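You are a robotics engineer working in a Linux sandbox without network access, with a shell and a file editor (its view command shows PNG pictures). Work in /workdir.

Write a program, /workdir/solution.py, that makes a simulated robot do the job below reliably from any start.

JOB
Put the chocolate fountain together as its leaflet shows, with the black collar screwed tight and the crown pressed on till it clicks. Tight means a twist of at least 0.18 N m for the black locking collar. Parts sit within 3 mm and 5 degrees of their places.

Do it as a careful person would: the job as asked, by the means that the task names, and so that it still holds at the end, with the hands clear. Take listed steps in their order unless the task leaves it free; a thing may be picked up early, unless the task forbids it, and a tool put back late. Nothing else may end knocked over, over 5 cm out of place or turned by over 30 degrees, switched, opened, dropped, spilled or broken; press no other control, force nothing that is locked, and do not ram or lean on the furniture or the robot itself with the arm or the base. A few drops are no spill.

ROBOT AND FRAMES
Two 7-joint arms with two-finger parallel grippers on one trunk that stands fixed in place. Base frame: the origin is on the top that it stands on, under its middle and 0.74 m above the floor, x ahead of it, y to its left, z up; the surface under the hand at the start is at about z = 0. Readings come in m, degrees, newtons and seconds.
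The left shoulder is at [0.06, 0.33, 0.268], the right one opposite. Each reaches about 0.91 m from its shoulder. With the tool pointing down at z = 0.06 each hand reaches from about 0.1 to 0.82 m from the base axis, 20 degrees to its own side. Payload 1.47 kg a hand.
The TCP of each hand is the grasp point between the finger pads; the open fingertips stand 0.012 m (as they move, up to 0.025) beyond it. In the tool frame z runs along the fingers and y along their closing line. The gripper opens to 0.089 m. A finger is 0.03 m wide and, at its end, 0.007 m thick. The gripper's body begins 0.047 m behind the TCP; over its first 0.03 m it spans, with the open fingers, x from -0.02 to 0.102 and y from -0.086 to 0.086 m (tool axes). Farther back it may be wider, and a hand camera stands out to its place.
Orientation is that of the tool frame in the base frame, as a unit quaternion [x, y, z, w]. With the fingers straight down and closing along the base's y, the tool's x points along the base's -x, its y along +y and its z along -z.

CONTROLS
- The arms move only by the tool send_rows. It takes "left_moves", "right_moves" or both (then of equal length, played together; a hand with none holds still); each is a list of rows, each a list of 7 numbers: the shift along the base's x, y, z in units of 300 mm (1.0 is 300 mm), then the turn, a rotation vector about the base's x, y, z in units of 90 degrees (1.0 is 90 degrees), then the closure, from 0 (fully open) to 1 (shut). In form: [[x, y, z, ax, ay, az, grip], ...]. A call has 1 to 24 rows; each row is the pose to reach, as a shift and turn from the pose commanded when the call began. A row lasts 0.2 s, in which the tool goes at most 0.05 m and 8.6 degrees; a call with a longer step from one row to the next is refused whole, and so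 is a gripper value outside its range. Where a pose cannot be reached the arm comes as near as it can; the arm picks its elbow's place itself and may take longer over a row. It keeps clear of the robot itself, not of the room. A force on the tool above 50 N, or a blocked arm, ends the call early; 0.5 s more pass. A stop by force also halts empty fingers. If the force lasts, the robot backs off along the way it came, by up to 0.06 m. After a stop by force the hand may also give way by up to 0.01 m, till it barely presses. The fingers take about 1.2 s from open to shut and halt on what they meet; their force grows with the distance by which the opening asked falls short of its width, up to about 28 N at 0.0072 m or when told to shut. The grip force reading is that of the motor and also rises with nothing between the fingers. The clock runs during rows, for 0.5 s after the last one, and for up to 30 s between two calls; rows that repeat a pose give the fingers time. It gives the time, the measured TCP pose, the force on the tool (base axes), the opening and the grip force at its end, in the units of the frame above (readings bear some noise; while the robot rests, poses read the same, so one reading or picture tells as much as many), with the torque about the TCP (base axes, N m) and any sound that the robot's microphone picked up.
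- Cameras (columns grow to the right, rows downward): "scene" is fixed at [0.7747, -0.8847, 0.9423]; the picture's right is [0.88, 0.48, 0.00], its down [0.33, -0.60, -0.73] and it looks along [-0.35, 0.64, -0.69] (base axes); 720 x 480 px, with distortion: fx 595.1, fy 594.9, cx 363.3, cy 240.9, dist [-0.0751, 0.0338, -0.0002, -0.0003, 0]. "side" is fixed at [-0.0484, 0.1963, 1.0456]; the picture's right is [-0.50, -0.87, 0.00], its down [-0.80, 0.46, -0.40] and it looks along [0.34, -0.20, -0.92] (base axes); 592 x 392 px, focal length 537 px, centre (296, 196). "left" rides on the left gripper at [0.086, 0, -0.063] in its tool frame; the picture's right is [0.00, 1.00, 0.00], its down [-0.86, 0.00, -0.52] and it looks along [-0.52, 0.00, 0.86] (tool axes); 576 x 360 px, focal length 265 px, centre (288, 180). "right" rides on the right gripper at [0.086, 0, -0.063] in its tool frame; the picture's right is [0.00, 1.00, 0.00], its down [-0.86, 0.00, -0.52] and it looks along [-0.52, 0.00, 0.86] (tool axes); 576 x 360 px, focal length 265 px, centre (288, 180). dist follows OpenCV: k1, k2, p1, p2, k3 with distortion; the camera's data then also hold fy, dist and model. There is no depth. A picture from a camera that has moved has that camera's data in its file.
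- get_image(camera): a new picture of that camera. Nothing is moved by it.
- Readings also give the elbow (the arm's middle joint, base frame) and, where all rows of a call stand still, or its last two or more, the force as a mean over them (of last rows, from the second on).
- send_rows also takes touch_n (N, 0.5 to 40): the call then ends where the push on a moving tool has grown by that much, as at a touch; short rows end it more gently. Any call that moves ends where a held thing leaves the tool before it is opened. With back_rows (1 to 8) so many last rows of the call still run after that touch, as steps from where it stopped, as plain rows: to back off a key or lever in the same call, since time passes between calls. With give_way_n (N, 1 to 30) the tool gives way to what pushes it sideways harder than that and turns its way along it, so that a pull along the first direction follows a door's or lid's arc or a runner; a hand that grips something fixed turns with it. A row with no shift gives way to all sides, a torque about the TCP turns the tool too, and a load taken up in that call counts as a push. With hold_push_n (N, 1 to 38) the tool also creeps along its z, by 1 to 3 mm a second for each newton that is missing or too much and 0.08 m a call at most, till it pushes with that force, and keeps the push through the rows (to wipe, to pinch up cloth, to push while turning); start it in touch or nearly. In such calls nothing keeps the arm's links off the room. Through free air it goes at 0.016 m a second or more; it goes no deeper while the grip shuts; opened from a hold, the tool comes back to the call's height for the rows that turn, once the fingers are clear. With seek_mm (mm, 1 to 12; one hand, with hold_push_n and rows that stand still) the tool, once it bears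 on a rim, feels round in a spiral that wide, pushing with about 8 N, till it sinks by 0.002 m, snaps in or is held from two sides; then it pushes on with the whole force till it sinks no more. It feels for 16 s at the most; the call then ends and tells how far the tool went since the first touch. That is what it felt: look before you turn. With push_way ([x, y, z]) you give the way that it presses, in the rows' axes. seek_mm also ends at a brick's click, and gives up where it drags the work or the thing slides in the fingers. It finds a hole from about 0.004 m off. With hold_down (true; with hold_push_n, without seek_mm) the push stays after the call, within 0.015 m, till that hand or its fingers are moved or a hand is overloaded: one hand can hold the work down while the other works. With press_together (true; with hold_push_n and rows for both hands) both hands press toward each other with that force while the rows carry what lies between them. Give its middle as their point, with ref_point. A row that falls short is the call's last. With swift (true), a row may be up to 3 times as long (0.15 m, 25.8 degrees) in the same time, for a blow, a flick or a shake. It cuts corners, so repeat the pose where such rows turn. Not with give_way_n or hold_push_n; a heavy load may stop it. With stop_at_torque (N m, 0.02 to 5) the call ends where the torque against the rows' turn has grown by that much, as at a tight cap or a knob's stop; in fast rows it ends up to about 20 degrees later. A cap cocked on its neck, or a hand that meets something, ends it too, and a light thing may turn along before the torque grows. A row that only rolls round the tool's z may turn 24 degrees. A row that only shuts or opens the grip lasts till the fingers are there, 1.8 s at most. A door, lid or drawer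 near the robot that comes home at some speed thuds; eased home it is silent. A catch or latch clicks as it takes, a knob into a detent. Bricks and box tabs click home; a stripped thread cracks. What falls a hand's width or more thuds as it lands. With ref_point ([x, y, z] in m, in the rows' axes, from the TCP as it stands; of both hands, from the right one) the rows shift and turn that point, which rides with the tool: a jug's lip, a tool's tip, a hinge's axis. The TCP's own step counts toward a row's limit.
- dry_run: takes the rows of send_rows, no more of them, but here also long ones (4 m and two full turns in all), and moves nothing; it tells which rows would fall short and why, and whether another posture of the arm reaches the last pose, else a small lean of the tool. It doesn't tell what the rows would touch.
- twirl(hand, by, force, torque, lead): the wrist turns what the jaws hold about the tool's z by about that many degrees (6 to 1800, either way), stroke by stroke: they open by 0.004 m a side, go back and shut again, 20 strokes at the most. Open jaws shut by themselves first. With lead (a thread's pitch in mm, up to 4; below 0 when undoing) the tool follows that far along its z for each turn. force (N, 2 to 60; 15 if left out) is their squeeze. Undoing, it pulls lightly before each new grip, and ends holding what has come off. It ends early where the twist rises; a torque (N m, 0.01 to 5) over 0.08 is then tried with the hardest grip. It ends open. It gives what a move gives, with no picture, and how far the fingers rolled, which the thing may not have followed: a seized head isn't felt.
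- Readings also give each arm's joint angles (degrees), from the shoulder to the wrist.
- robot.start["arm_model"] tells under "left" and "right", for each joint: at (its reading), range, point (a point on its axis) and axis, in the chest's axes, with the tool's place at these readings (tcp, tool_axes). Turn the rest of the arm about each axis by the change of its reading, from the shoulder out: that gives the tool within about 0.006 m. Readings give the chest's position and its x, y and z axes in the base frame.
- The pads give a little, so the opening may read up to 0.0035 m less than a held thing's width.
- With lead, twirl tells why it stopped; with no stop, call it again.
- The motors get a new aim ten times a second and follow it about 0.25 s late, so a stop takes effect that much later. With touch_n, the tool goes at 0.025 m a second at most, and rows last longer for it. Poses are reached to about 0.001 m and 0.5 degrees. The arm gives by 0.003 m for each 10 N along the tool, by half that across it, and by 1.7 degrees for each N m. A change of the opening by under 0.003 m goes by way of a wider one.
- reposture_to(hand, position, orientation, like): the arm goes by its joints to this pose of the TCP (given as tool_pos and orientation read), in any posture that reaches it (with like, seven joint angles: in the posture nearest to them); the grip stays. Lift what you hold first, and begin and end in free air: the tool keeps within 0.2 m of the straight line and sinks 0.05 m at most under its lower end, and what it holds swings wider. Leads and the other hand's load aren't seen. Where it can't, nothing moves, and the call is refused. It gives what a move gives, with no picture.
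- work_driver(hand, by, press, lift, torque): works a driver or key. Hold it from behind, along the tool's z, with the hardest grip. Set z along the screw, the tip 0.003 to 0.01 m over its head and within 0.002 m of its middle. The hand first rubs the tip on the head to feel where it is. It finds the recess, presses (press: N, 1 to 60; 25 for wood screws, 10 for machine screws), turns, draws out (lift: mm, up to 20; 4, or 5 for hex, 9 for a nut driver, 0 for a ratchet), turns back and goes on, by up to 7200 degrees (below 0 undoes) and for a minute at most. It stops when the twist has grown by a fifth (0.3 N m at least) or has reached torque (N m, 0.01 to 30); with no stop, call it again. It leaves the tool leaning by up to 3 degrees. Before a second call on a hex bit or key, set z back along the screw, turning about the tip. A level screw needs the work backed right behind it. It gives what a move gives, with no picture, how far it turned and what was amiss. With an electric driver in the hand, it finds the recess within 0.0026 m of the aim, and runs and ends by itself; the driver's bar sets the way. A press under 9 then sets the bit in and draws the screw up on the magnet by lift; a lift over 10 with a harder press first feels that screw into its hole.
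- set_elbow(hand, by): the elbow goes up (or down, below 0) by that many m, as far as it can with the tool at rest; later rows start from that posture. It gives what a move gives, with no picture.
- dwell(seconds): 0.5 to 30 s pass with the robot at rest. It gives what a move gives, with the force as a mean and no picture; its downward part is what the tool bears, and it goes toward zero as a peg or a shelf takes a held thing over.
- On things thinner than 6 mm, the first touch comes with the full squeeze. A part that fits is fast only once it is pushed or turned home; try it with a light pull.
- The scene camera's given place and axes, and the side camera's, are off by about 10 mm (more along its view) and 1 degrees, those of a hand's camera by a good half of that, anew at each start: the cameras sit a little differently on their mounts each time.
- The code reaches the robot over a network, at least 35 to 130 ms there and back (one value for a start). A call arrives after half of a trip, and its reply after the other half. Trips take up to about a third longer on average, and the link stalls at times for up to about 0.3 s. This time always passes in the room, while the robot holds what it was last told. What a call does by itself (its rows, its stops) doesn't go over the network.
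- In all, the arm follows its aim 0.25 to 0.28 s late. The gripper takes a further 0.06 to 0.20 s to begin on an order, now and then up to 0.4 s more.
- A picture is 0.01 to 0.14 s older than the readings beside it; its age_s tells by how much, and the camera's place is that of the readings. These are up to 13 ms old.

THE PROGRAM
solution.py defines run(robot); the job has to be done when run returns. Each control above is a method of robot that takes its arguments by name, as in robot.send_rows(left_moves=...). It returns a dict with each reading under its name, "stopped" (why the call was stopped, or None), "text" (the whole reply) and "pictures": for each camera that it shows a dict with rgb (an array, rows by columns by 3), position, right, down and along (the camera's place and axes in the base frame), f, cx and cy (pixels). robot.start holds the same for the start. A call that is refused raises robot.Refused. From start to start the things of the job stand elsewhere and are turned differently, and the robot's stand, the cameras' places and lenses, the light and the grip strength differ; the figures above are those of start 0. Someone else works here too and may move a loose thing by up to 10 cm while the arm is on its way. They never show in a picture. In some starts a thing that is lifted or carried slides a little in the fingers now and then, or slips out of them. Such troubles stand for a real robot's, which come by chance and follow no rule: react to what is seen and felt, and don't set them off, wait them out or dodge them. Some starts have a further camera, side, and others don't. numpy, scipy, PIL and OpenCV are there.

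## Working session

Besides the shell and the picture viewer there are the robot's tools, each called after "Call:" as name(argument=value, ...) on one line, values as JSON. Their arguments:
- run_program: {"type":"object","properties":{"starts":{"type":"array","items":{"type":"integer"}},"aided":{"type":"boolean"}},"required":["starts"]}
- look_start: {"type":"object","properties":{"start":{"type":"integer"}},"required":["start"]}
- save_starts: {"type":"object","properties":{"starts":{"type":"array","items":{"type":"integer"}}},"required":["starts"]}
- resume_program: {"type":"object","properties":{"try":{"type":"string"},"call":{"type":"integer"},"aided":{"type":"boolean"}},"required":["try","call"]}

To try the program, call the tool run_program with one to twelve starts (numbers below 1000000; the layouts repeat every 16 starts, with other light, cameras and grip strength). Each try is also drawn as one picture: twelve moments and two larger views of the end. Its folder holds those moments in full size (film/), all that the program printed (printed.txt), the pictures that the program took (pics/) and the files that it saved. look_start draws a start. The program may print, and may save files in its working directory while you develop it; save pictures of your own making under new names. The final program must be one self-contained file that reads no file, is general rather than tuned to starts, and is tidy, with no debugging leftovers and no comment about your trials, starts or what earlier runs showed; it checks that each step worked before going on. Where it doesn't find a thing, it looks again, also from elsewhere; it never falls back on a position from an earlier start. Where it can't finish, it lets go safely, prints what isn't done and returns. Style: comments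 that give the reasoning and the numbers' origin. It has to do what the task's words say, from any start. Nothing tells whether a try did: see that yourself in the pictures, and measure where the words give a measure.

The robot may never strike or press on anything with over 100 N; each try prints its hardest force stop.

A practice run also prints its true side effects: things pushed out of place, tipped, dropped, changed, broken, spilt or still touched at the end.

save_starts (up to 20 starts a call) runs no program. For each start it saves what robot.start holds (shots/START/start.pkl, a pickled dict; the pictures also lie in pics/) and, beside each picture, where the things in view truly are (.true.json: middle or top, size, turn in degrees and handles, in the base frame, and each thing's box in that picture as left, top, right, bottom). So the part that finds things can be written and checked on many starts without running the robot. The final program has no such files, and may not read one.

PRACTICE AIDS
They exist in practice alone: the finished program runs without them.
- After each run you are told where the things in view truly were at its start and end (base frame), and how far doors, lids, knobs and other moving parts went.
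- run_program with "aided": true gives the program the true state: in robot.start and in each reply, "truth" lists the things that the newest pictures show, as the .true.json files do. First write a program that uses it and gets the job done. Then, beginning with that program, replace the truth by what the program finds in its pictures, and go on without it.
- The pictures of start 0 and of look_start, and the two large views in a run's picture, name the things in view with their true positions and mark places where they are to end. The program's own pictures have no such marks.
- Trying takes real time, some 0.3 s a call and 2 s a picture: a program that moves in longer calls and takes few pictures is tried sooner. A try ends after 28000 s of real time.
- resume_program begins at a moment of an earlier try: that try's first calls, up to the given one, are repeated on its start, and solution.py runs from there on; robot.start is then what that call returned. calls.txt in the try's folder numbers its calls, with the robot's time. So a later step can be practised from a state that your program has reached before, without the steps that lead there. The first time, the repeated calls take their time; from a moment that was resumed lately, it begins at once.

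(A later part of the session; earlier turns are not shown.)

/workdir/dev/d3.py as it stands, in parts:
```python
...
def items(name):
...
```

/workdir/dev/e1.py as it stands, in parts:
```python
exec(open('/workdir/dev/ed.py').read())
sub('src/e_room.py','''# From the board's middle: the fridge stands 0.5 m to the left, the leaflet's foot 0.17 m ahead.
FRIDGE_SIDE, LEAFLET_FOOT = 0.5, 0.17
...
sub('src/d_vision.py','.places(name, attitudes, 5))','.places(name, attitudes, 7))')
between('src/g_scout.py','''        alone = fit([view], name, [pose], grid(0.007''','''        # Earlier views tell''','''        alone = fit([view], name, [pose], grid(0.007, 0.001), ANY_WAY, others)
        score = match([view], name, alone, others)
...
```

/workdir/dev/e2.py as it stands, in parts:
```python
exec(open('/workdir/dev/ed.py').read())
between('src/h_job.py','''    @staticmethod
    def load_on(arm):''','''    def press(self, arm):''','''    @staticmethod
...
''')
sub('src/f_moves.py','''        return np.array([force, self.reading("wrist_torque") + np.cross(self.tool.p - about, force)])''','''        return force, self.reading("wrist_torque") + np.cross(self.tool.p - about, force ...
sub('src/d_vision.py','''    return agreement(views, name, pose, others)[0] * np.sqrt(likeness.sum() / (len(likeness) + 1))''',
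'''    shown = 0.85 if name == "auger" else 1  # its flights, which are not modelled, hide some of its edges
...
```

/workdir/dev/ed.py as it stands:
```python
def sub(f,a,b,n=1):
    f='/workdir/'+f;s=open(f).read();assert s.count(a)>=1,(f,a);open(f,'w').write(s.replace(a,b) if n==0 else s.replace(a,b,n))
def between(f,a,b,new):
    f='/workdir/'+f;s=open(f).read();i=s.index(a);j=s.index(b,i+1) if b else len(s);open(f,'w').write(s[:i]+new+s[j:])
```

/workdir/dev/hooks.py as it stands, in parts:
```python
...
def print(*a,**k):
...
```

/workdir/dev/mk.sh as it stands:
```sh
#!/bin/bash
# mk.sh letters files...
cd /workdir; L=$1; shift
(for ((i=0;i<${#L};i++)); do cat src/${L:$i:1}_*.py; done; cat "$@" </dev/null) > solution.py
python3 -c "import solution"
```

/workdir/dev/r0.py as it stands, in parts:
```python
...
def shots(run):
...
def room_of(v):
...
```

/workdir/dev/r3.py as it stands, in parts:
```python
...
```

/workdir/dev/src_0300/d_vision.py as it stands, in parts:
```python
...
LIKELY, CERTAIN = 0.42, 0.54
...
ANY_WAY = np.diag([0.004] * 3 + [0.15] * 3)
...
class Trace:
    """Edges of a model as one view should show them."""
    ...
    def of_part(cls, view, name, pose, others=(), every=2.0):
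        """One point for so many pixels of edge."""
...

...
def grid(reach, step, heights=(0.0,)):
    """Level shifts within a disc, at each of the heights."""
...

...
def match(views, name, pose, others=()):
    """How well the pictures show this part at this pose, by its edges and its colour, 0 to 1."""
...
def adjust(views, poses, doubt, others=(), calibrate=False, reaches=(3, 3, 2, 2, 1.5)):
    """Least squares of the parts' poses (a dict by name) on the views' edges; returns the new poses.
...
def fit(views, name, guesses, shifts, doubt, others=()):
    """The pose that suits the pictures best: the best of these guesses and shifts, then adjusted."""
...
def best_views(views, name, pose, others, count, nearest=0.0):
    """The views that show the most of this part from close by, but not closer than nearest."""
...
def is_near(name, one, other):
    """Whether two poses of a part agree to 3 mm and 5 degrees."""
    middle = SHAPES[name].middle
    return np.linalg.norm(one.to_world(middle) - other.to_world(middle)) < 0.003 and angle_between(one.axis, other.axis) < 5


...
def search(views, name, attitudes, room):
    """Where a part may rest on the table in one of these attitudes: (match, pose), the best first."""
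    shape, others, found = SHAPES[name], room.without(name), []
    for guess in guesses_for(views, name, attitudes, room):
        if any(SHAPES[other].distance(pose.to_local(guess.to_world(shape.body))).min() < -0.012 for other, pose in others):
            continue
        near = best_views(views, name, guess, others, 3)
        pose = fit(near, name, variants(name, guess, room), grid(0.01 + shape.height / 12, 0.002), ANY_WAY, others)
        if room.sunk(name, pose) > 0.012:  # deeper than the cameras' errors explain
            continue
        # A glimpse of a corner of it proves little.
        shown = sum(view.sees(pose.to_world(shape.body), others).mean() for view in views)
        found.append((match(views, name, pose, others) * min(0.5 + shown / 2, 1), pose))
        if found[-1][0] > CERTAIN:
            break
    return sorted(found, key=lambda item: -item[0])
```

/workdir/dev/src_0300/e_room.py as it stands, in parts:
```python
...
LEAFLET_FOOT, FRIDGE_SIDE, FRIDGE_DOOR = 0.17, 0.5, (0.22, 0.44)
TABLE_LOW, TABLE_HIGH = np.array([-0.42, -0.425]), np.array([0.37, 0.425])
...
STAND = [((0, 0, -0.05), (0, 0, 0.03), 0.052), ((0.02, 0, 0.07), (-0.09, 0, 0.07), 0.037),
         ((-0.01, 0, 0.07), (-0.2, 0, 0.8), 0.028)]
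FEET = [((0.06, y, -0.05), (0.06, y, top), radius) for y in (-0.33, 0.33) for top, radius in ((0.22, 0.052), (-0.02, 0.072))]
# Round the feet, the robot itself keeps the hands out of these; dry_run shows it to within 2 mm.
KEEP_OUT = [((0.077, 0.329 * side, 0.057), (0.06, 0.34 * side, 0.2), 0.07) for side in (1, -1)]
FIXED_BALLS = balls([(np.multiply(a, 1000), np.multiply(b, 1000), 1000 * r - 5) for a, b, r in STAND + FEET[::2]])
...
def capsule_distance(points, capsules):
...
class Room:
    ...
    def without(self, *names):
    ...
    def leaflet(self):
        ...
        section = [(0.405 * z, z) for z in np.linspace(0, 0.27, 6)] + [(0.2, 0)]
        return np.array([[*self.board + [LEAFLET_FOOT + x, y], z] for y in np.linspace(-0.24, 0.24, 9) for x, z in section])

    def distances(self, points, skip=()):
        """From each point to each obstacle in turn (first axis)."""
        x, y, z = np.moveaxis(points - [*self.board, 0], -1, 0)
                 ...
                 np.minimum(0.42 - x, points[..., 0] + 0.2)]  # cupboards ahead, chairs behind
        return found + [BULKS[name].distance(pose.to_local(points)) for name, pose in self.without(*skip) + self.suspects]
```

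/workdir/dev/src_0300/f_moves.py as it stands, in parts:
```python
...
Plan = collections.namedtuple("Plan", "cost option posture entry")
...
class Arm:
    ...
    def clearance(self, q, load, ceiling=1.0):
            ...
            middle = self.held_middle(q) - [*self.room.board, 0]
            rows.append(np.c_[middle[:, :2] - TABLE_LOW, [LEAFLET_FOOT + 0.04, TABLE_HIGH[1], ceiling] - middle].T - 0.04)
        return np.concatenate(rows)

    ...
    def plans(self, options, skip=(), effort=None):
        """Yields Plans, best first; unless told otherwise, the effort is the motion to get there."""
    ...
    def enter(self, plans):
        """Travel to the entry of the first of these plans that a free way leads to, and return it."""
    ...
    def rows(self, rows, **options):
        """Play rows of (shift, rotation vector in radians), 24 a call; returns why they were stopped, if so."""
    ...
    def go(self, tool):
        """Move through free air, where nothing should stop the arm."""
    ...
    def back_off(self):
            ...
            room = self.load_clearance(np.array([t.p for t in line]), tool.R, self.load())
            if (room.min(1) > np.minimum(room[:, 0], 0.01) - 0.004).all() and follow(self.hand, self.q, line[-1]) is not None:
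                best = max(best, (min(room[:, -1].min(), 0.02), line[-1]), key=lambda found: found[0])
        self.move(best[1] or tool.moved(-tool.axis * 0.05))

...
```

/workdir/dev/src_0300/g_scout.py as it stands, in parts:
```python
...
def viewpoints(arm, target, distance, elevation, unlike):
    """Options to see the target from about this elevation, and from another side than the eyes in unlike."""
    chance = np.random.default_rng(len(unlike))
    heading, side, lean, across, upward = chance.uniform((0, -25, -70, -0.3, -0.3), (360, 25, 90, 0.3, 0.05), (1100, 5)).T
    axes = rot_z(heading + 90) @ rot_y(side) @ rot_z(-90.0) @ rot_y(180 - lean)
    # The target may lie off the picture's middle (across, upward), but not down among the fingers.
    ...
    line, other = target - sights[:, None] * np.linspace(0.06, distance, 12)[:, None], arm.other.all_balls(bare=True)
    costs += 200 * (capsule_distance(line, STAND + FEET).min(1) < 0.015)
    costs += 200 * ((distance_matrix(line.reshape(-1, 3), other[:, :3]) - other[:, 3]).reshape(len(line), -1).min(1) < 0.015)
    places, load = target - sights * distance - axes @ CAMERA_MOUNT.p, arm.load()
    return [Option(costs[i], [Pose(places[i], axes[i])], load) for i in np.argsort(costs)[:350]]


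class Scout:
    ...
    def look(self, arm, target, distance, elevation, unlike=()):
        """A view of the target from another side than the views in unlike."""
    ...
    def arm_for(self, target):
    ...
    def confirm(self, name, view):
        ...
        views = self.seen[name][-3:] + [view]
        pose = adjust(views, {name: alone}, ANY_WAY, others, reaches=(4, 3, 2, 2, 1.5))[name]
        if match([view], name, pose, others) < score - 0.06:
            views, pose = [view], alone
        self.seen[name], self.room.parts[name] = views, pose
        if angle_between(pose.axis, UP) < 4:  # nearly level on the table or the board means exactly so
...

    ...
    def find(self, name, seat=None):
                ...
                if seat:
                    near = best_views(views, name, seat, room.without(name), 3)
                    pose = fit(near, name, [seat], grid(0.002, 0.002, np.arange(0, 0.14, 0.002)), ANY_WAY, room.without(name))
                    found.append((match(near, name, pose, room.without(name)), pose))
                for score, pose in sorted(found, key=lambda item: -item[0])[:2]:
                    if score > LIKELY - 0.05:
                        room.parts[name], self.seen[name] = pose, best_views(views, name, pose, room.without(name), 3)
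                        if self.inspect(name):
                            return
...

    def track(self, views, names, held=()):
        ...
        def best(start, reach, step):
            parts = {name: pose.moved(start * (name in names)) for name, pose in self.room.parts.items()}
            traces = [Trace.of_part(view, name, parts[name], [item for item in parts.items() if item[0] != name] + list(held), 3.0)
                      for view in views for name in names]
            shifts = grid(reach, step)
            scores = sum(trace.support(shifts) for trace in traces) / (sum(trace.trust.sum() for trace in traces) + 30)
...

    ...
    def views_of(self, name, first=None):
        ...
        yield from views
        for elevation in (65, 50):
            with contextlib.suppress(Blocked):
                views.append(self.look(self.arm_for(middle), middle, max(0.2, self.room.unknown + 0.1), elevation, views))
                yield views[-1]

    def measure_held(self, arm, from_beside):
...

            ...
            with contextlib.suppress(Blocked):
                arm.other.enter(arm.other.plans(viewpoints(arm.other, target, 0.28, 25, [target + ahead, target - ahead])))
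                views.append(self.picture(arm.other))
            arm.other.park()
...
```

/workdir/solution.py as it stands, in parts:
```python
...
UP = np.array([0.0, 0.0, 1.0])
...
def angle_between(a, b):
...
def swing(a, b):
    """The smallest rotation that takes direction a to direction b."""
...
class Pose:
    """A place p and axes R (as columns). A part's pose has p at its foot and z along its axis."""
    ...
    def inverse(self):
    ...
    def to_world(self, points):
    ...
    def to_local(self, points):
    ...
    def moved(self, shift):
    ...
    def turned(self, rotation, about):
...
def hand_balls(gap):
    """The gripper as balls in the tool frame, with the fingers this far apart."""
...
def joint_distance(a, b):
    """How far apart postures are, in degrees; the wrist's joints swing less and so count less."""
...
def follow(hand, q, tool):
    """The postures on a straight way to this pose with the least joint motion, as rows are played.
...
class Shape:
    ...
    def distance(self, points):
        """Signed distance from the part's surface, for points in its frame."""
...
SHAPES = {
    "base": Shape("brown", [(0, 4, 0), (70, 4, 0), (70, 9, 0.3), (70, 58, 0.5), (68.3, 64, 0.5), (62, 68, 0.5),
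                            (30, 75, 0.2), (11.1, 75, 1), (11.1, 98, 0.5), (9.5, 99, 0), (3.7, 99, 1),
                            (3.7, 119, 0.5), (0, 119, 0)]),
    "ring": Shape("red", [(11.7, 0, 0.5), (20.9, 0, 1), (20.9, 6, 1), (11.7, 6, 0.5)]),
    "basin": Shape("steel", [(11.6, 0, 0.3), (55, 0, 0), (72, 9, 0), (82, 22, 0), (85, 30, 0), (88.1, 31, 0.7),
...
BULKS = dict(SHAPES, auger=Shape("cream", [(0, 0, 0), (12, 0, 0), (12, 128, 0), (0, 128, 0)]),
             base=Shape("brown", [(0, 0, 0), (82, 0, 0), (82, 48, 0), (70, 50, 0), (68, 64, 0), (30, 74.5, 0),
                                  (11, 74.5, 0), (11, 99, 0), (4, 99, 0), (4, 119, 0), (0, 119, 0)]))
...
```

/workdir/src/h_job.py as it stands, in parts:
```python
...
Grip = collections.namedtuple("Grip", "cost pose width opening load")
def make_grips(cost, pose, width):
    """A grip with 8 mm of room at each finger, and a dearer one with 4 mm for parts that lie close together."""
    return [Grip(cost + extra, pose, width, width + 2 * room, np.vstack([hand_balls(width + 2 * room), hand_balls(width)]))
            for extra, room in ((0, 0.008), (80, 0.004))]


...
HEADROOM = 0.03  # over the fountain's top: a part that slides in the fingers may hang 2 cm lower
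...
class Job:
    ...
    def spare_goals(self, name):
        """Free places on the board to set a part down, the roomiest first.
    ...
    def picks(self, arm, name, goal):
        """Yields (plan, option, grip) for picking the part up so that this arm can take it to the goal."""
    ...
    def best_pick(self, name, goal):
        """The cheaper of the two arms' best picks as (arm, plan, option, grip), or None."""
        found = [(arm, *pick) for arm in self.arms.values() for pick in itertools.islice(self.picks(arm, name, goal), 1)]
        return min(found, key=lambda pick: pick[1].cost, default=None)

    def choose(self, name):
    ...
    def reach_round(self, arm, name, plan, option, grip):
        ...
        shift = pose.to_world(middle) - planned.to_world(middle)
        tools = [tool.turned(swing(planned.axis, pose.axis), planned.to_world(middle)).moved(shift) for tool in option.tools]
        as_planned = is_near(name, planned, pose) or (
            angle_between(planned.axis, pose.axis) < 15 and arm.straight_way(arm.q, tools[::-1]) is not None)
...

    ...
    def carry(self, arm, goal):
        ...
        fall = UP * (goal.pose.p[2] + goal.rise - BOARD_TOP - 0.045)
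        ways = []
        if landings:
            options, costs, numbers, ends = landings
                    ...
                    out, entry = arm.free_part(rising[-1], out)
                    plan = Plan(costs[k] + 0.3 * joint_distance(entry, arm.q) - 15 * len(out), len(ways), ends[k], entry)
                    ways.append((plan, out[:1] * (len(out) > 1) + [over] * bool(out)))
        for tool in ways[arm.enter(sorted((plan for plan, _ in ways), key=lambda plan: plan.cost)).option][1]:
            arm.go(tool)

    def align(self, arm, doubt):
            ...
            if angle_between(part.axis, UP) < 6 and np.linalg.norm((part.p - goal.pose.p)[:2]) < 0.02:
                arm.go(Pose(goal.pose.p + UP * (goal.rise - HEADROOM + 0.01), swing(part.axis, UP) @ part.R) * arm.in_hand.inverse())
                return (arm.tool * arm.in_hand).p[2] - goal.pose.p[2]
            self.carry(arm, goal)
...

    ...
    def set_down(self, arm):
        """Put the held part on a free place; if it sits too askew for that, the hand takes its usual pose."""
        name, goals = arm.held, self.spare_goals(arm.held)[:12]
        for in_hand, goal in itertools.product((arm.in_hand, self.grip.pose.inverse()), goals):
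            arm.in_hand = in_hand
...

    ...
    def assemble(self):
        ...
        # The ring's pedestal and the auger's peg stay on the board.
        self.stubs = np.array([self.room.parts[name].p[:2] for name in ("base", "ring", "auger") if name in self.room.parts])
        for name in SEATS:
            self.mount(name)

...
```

```bash
cd /workdir; cat > /tmp/e.py <<'EOF'
exec(open('/workdir/dev/ed.py').read())
D,E,F,G,H='src/d_vision.py','src/e_room.py','src/f_moves.py','src/g_scout.py','src/h_job.py'
sub(D,'''    return np.linalg.norm(one.to_world(middle) - other.to_world(middle)) < 0.003 and angle_between(one.axis, other.axis) < 5
''','''    apart = np.linalg.norm(one.to_world(middle) - other.to_world(middle))
    return apart < 0.003 and angle_between(one.axis, other.axis) < 5
''')
sub(D,'''        if any(SHAPES[other].distance(pose.to_local(guess.to_world(shape.body))).min() < -0.012 for other, pose in others):
''','''        body = guess.to_world(shape.body)
        if any(SHAPES[other].distance(pose.to_local(body)).min() < -0.012 for other, pose in others):
''')
sub(E,'''FEET = [((0.06, y, -0.05), (0.06, y, top), radius) for y in (-0.33, 0.33) for top, radius in ((0.22, 0.052), (-0.02, 0.072))]
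''','''FEET = [((0.06, y, -0.05), (0.06, y, top), radius)
        for y in (-0.33, 0.33) for top, radius in ((0.22, 0.052), (-0.02, 0.072))]
''')
sub(E,'''        return np.array([[*self.board + [LEAFLET_FOOT + x, y], z] for y in np.linspace(-0.24, 0.24, 9) for x, z in section])
''','''        return np.array([[*self.board + [LEAFLET_FOOT + x, y], z]
                         for y in np.linspace(-0.24, 0.24, 9) for x, z in section])
''')
sub(E,'''        return found + [BULKS[name].distance(pose.to_local(points)) for name, pose in self.without(*skip) + self.suspects]
''','''        parts = self.without(*skip) + self.suspects
        return found + [BULKS[name].distance(pose.to_local(points)) for name, pose in parts]
''')
sub(F,'''            rows.append(np.c_[middle[:, :2] - TABLE_LOW, [LEAFLET_FOOT + 0.04, TABLE_HIGH[1], ceiling] - middle].T - 0.04)
''','''            high = [LEAFLET_FOOT + 0.04, TABLE_HIGH[1], ceiling]
            rows.append(np.c_[middle[:, :2] - TABLE_LOW, high - middle].T - 0.04)
''')
sub(F,'''            if (room.min(1) > np.minimum(room[:, 0], 0.01) - 0.004).all() and follow(self.hand, self.q, line[-1]) is not None:
''','''            is_free = (room.min(1) > np.minimum(room[:, 0], 0.01) - 0.004).all()
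            if is_free and follow(self.hand, self.q, line[-1]) is not None:
''')
sub(G,'''    heading, side, lean, across, upward = chance.uniform((0, -25, -70, -0.3, -0.3), (360, 25, 90, 0.3, 0.05), (1100, 5)).T
''','''    low, high = (0, -25, -70, -0.3, -0.3), (360, 25, 90, 0.3, 0.05)
    heading, side, lean, across, upward = chance.uniform(low, high, (1100, 5)).T
''')
sub(G,'''    costs += 200 * (capsule_distance(line, STAND + FEET).min(1) < 0.015)
    costs += 200 * ((distance_matrix(line.reshape(-1, 3), other[:, :3]) - other[:, 3]).reshape(len(line), -1).min(1) < 0.015)
''','''    # The robot's stand or the other arm may be in the line of sight.
    to_other = (distance_matrix(line.reshape(-1, 3), other[:, :3]) - other[:, 3]).reshape(len(line), -1)
    for distances in (capsule_distance(line, STAND + FEET), to_other):
        costs += 200 * (distances.min(1) < 0.015)
''')
sub(G,'''                    near = best_views(views, name, seat, room.without(name), 3)
                    pose = fit(near, name, [seat], grid(0.002, 0.002, np.arange(0, 0.14, 0.002)), ANY_WAY, room.without(name))
                    found.append((match(near, name, pose, room.without(name)), pose))
                for score, pose in sorted(found, key=lambda item: -item[0])[:2]:
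                    if score > LIKELY - 0.05:
                        room.parts[name], self.seen[name] = pose, best_views(views, name, pose, room.without(name), 3)
''','''                others = room.without(name)
                if seat:
                    near = best_views(views, name, seat, others, 3)
                    pose = fit(near, name, [seat], grid(0.002, 0.002, np.arange(0, 0.14, 0.002)), ANY_WAY, others)
                    found.append((match(near, name, pose, others), pose))
                for score, pose in sorted(found, key=lambda item: -item[0])[:2]:
                    if score > LIKELY - 0.05:
                        room.parts[name], self.seen[name] = pose, best_views(views, name, pose, others, 3)
''')
sub(G,'''            traces = [Trace.of_part(view, name, parts[name], [item for item in parts.items() if item[0] != name] + list(held), 3.0)
                      for view in views for name in names]
''','''            others = {name: [item for item in parts.items() if item[0] != name] + list(held) for name in names}
            traces = [Trace.of_part(view, name, parts[name], others[name], 3.0) for view in views for name in names]
''')
sub(G,'''        for elevation in (65, 50):
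            with contextlib.suppress(Blocked):
                views.append(self.look(self.arm_for(middle), middle, max(0.2, self.room.unknown + 0.1), elevation, views))
''','''        distance = max(0.2, self.room.unknown + 0.1)
        for elevation in (65, 50):
            with contextlib.suppress(Blocked):
                views.append(self.look(self.arm_for(middle), middle, distance, elevation, views))
''')
sub(G,'''                arm.other.enter(arm.other.plans(viewpoints(arm.other, target, 0.28, 25, [target + ahead, target - ahead])))
''','''                options = viewpoints(arm.other, target, 0.28, 25, [target + ahead, target - ahead])
                arm.other.enter(arm.other.plans(options))
''')
sub(H,'''    return [Grip(cost + extra, pose, width, width + 2 * room, np.vstack([hand_balls(width + 2 * room), hand_balls(width)]))
            for extra, room in ((0, 0.008), (80, 0.004))]
''','''    return [Grip(cost + extra, pose, width, opening, np.vstack([hand_balls(opening), hand_balls(width)]))
            for extra, opening in ((0, width + 0.016), (80, width + 0.008))]
''')
sub(H,'''        found = [(arm, *pick) for arm in self.arms.values() for pick in itertools.islice(self.picks(arm, name, goal), 1)]
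''','''        found = [(arm, *pick) for arm in self.arms.values()
                 for pick in itertools.islice(self.picks(arm, name, goal), 1)]
''')
sub(H,'''        tools = [tool.turned(swing(planned.axis, pose.axis), planned.to_world(middle)).moved(shift) for tool in option.tools]
''','''        tilt = swing(planned.axis, pose.axis)
        tools = [tool.turned(tilt, planned.to_world(middle)).moved(shift) for tool in option.tools]
''')
sub(H,'''                    plan = Plan(costs[k] + 0.3 * joint_distance(entry, arm.q) - 15 * len(out), len(ways), ends[k], entry)
                    ways.append((plan, out[:1] * (len(out) > 1) + [over] * bool(out)))
        for tool in ways[arm.enter(sorted((plan for plan, _ in ways), key=lambda plan: plan.cost)).option][1]:
            arm.go(tool)
''','''                    cost = costs[k] + 0.3 * joint_distance(entry, arm.q) - 15 * len(out)
                    plans.append(Plan(cost, len(ways), ends[k], entry))
                    ways.append(out[:1] * (len(out) > 1) + [over] * bool(out))
        for tool in ways[arm.enter(sorted(plans, key=lambda plan: plan.cost)).option]:
            arm.go(tool)
''')
sub(H,'''        ways = []
        if landings:''','''        plans, ways = [], []
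        if landings:''')
sub(H,'''                arm.go(Pose(goal.pose.p + UP * (goal.rise - HEADROOM + 0.01), swing(part.axis, UP) @ part.R) * arm.in_hand.inverse())
''','''                upright = Pose(goal.pose.p + UP * (goal.rise - HEADROOM + 0.01), swing(part.axis, UP) @ part.R)
                arm.go(upright * arm.in_hand.inverse())
''')
sub(H,'''        self.stubs = np.array([self.room.parts[name].p[:2] for name in ("base", "ring", "auger") if name in self.room.parts])
''','''        self.stubs = np.array([pose.p[:2] for name, pose in self.room.parts.items()
                               if name in ("base", "ring", "auger")])
''')
EOF
python3 /tmp/e.py; dev/mk.sh abcdefgh; awk 'length>120{print FILENAME": "FNR": "length}' src/*.py
cat > dev/lint.py <<'EOF'
import ast,collections,re,sys
src=open('/workdir/solution.py').read();t=ast.parse(src)
names=collections.Counter()
for n in ast.walk(t):
    if isinstance(n,ast.Name) and isinstance(n.ctx,ast.Load): names[n.id]+=1
    if isinstance(n,ast.Attribute) and isinstance(n.ctx,ast.Load): names[n.attr]+=1
for n in ast.walk(t):
    if isinstance(n,(ast.FunctionDef,ast.ClassDef)) and not names[n.name] and not n.name.startswith('__'): print('unused def',n.name,n.lineno)
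    if isinstance(n,ast.Attribute) and isinstance(n.ctx,ast.Store) and not names[n.attr]: print('unused attr',n.attr,n.lineno)
    if isinstance(n,(ast.Import,ast.ImportFrom)):
        for a in n.names:
            if not names[(a.asname or a.name)]: print('unused import',a.name)
for n in t.body:
    if isinstance(n,ast.Assign):
        for x in ast.walk(n):
            if isinstance(x,ast.Name) and isinstance(x.ctx,ast.Store) and not names[x.id]: print('unused const',x.id,n.lineno)
for f in ast.walk(t):
    if isinstance(f,ast.FunctionDef):
        st={x.id for x in ast.walk(f) if isinstance(x,ast.Name) and isinstance(x.ctx,ast.Store)}|{a.arg for a in f.args.args}
        ld={x.id for x in ast.walk(f) if isinstance(x,ast.Name) and isinstance(x.ctx,ast.Load)}
        u=st-ld-{'_','self'}
        if u: print('unused local',f.name,f.lineno,u)
import builtins
defined={x.id for x in ast.walk(t) if isinstance(x,ast.Name) and isinstance(x.ctx,ast.Store)}|{x.name for x in ast.walk(t) if isinstance(x,(ast.FunctionDef,ast.ClassDef,ast.ExceptHandler))}|{a.arg for a in ast.walk(t) if isinstance(a,ast.arg)}|{(a.asname or a.name) for a in ast.walk(t) if isinstance(a,ast.alias)}|set(dir(builtins))
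print('undefined',{x.id for x in ast.walk(t) if isinstance(x,ast.Name)}-defined)
for i,l in enumerate(src.split('\n'),1):
    if len(l)>120 or l.rstrip()!=l: print('line',i,len(l))
    if re.search(r'truth|trial|\bstarts?\b|\bruns?\b|debug|TODO|open\(',l): print('word',i,l.strip()[:110])
EOF
python3 dev/lint.py
```

```text
Traceback (most recent call last):
  File "<string>", line 1, in <module>
    import solution
  File "/workdir/solution.py", line 1363
    others = room.without(name)
    ^^^^^^
IndentationError: expected an indented block after 'if' statement on line 1362
Traceback (most recent call last):
  File "/workdir/dev/lint.py", line 2, in <module>
    src=open('/workdir/solution.py').read();t=ast.parse(src)
                                              ~~~~~~~~~^^^^^
IndentationError: expected an indented block after 'if' statement on line 1362
```

```bash
cd /workdir; grep -n "confirm" runs/028_start66/log.txt | head -20; grep -n "auger" runs/028_start66/log.txt | head
```

```text
3:  82  177      confirm tower #12 True m 0.59 views 4 at [123.6  10.8  75. ] tilt 0.0 ERR [ 0.6 -1.2  0. ] dt 0
17:  95  201    confirm ring #13 True m 0.78 views 4 at [219.7 127.5  18.4] tilt 1.4 ERR [-0.3  0.5 -0.6] dt 1
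27: 132  248    confirm basin #16 True m 0.75 views 4 at [380.1 200.8  25.3] tilt 0.0 ERR [ 0.1 -1.2 -0.7] dt 0
41: 176  306    confirm collar #19 True m 0.55 views 4 at [163.2 367.8  15.5] tilt 4.3 ERR [ 0.2 -1.2 -1.5] dt 4
50: 214  355      confirm collar #22 True m 0.50 views 1 at [335.6   3.6 108.2] tilt 0.5 ERR [0.6 1.6 2.2] dt 0
65: 336  576      confirm collar #24 True m 0.47 views 2 at [334.8   2.1 100. ] tilt 4.1 ERR [-0.2  0.1  0. ] dt 4
73: 375  657    confirm auger #26 True m 0.46 views 4 at [ 231.6 -110.7   73. ] tilt 0.0 ERR [ 6.6 -2.7  0. ] dt 0
85: 419  727    confirm tower #29 True m 0.51 views 4 at [123.2  11.6  75. ] tilt 0.0 ERR [ 0.2 -0.4  0. ] dt 0
95: 470  814    confirm large tier #33 True m 0.68 views 4 at [ 399.2 -172.9   24.5] tilt 0.0 ERR [-0.8  0.1 -0.5] dt 0
106: 516  892    confirm medium tier #36 True m 0.64 views 4 at [ 153.2 -198.2   19.7] tilt 9.3 ERR [ 0.2 -1.2 -3.3] dt 0
122: 576 1005    confirm small tier #43 True m 0.69 views 4 at [ 181.4 -357.    19.9] tilt 1.8 ERR [-0.6 -1.  -3.1] dt 2
132: 620 1087    confirm crown #46 True m 0.57 views 4 at [ 45.5 173.3  12. ] tilt 0.0 ERR [ 0.5 -0.7  0. ] dt 0
11:  82  177     auger at [ 224.1 -108.4   72.4] tilt 0.2 ERR [-0.9 -0.4 -0.6] dt 0
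71: 361  630  mount auger
73: 375  657    confirm auger #26 True m 0.46 views 4 at [ 231.6 -110.7   73. ] tilt 0.0 ERR [ 6.6 -2.7  0. ] dt 0
77: 387  678    held auger #27 a 0.52 slide [-6.8 -0.3  2.5] [ 0.6  0.9 -0. ] at [329.5   1.2 219. ] tilt 1.1 ERR [-1.5 -1.8 -3. ] dt 0
78: 394  689    sank auger True off [-1.3 -0.7 -2.8]
80: 397  695    shows auger #28 True m 0.57 at [334.7   1.6 173. ] tilt 0.0 ERR [-0.3 -0.4  0. ] dt 0
146: 650 1136  TRUE {'ring': (array([334.,   2.,  87.]), 0), 'basin': (array([335.,   3., 106.]), 0), 'auger': (array([335.,   2., 173.]), 0), 'tower': (array([335.,   2., 168.]), 0), 'large tier': (array([334.,   2., 138.]), 0), 'medium tier': (array([335.,   3., 177.]), 0), 'small tier': (array([335.,   2., 212.]), 0), 'collar': (array([335.,   2., 100.]), 0), 'crown': (array([335.,   2., 243.]), 0), 'leaflet': (array([594.,   2., 133.]), 0), 'base': (array([330.,   2.,  69.]), 0), 'board': (array([325.,   2.,  11.]), 0)}
```

```bash
cd /workdir; cat > /tmp/e.py <<'EOF'
exec(open('/workdir/dev/ed.py').read())
G='src/g_scout.py'
sub(G,'''                if seat:
                others = room.without(name)
''','''                others = room.without(name)
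''')
EOF
python3 /tmp/e.py; dev/mk.sh abcdefgh; python3 dev/lint.py
cat > dev/t33.py <<'EOF'
# replay the pick confirms of runs: multi-view adjust from the single-view fit, against the better of that and the prior
exec(open('/workdir/dev/r3.py').read())
import re
for run in sys.argv[1:]:
  for d in sorted(glob.glob('/workdir/runs/%s*'%run)):
    try: D=shots(d.split('/')[-1]);L=open(d+'/log.txt').read()
    except Exception: continue
    for m in re.finditer(r'confirm (.*?) #(\d+) True m (\S+) views 4 .*ERR \[(.*?)\]',L):
        name,k=m.group(1),int(m.group(2));e=np.array(m.group(4).split(),float)
        if np.hypot(*e[:2])<2.2 or k<12: continue
        v=view(D[k]);C=v.mounts;room=room_of(v)
        if name not in room.parts: continue
        pose,others=room.parts[name],room.without(name)
        S=[view(x,C) for x in D[:12]];V=best_views(S,name,pose,others,3)+[v]
        alone=fit([v],name,[pose],grid(0.007,0.001),ANY_WAY,others);out=[]
        for st in (pose,alone):
            p=adjust(V,{name:st},ANY_WAY,others,reaches=(4,3,2,2,1.5))[name]
            out.append('all %.2f one %.2f e %s'%(match(V,name,p,others),match([v],name,p,others),np.round(1000*(p.to_world(SHAPES[name].middle)-v.truth[name]['centre']),1)))
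        print(d.split('/')[-1],name,k,e,'alone %.2f'%match([v],name,alone,others),'| prior:',out[0],'| alone:',out[1],flush=True)
EOF
timeout 550 python3 dev/t33.py 028 026 023
```

```text
unused def run 1912
unused local set_down 1834 {'name'}
undefined set()
word 108 # The right arm as robot.start["arm_model"] gives it, turned back to all joints at zero: its axes
word 109 # run z, y, z, y, z, y, z. The left arm is its mirror image.
word 722 places = (middle + tile)[room.is_open(middle + tile, SHAPES[name].radius)]
word 834 def is_open(self, points, margin):
word 900 self.robot, self.reply, self.sounds = robot, robot.start, ""
word 1066 start, load = self.q, self.load()
word 1067 ends = np.array([start, goal])
word 1082 trees, chance = ([[start]], [[goal]]), np.random.default_rng(0)
word 1084 aim = start + (goal - start) * chance.random() + chance.normal(0, min(10 + attempt, 50), 7)
word 1094 stops, route = out[1:] + back[-2::-1], [start]
word 1381 def best(start, reach, step):
word 1382 parts = {name: pose.moved(start * (name in names)) for name, pose in self.room.parts.items()}
word 1387 return scores.max(), start + shifts[scores.argmax()]
word 1912 def run(robot):
028_start60 tower 12 [-0.3  2.4 -0.2] alone 0.51 | prior: all 0.54 one 0.44 e [-0.2 -0.4 -0.2] | alone: all 0.45 one 0.48 e [-0.3  2.4 -0.2]
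028_start66 auger 26 [ 6.6 -2.7  0. ] alone 0.48 | prior: all 0.54 one 0.44 e [-0.6 -0.6 -0.2] | alone: all 0.46 one 0.48 e [ 6.3 -3.   1.4]
026_start57 basin 16 [-1.1  2.7 -0.7] alone 0.76 | prior: all 0.66 one 0.50 e [ 1.2 -2.  -0.4] | alone: all 0.65 one 0.76 e [-1.1  2.3 -0.5]
026_start57 auger 24 [2.9 0.6 0. ] alone 0.55 | prior: all 0.55 one 0.41 e [ 0.1 -2.2 -0.1] | alone: all 0.46 one 0.55 e [3.3 1.1 1.7]
026_start57 small tier 37 [1.8 1.8 0.3] alone 0.65 | prior: all 0.59 one 0.41 e [ 0.9 -2.  -3.2] | alone: all 0.61 one 0.62 e [1.8 1.8 0.3]
023_start24 auger 30 [-2.3  0.5 -3.3] alone 0.64 | prior: all 0.65 one 0.55 e [ 0.2  0.2 -0.6] | alone: all 0.63 one 0.64 e [-2.3  0.5 -3.3]
```

```bash
cd /workdir; cat > /tmp/e.py <<'EOF'
exec(open('/workdir/dev/ed.py').read())
G,H='src/g_scout.py','src/h_job.py'
sub(G,'''        pose = adjust(views, {name: alone}, ANY_WAY, others, reaches=(4, 3, 2, 2, 1.5))[name]
        if match([view], name, pose, others) < score - 0.06:
            views, pose = [view], alone
''','''        fits = [adjust(views, {name: guess}, ANY_WAY, others, reaches=(4, 3, 2, 2, 1.5))[name]
                for guess in (pose, alone)]
        fits = [pose for pose in fits if match([view], name, pose, others) > score - 0.06]
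        if not fits:
            views, fits = [view], [alone]
        pose = max(fits, key=lambda pose: match(views, name, pose, others))
''')
sub(H,'''        name, goals = arm.held, self.spare_goals(arm.held)[:12]
''','''        goals = self.spare_goals(arm.held)[:12]
''')
EOF
python3 /tmp/e.py; dev/mk.sh abcdefgh; python3 dev/lint.py | grep -v ^word; dev/mk.sh abcdefgh dev/hooks.py
```

```text
unused def run 1915
undefined set()
```

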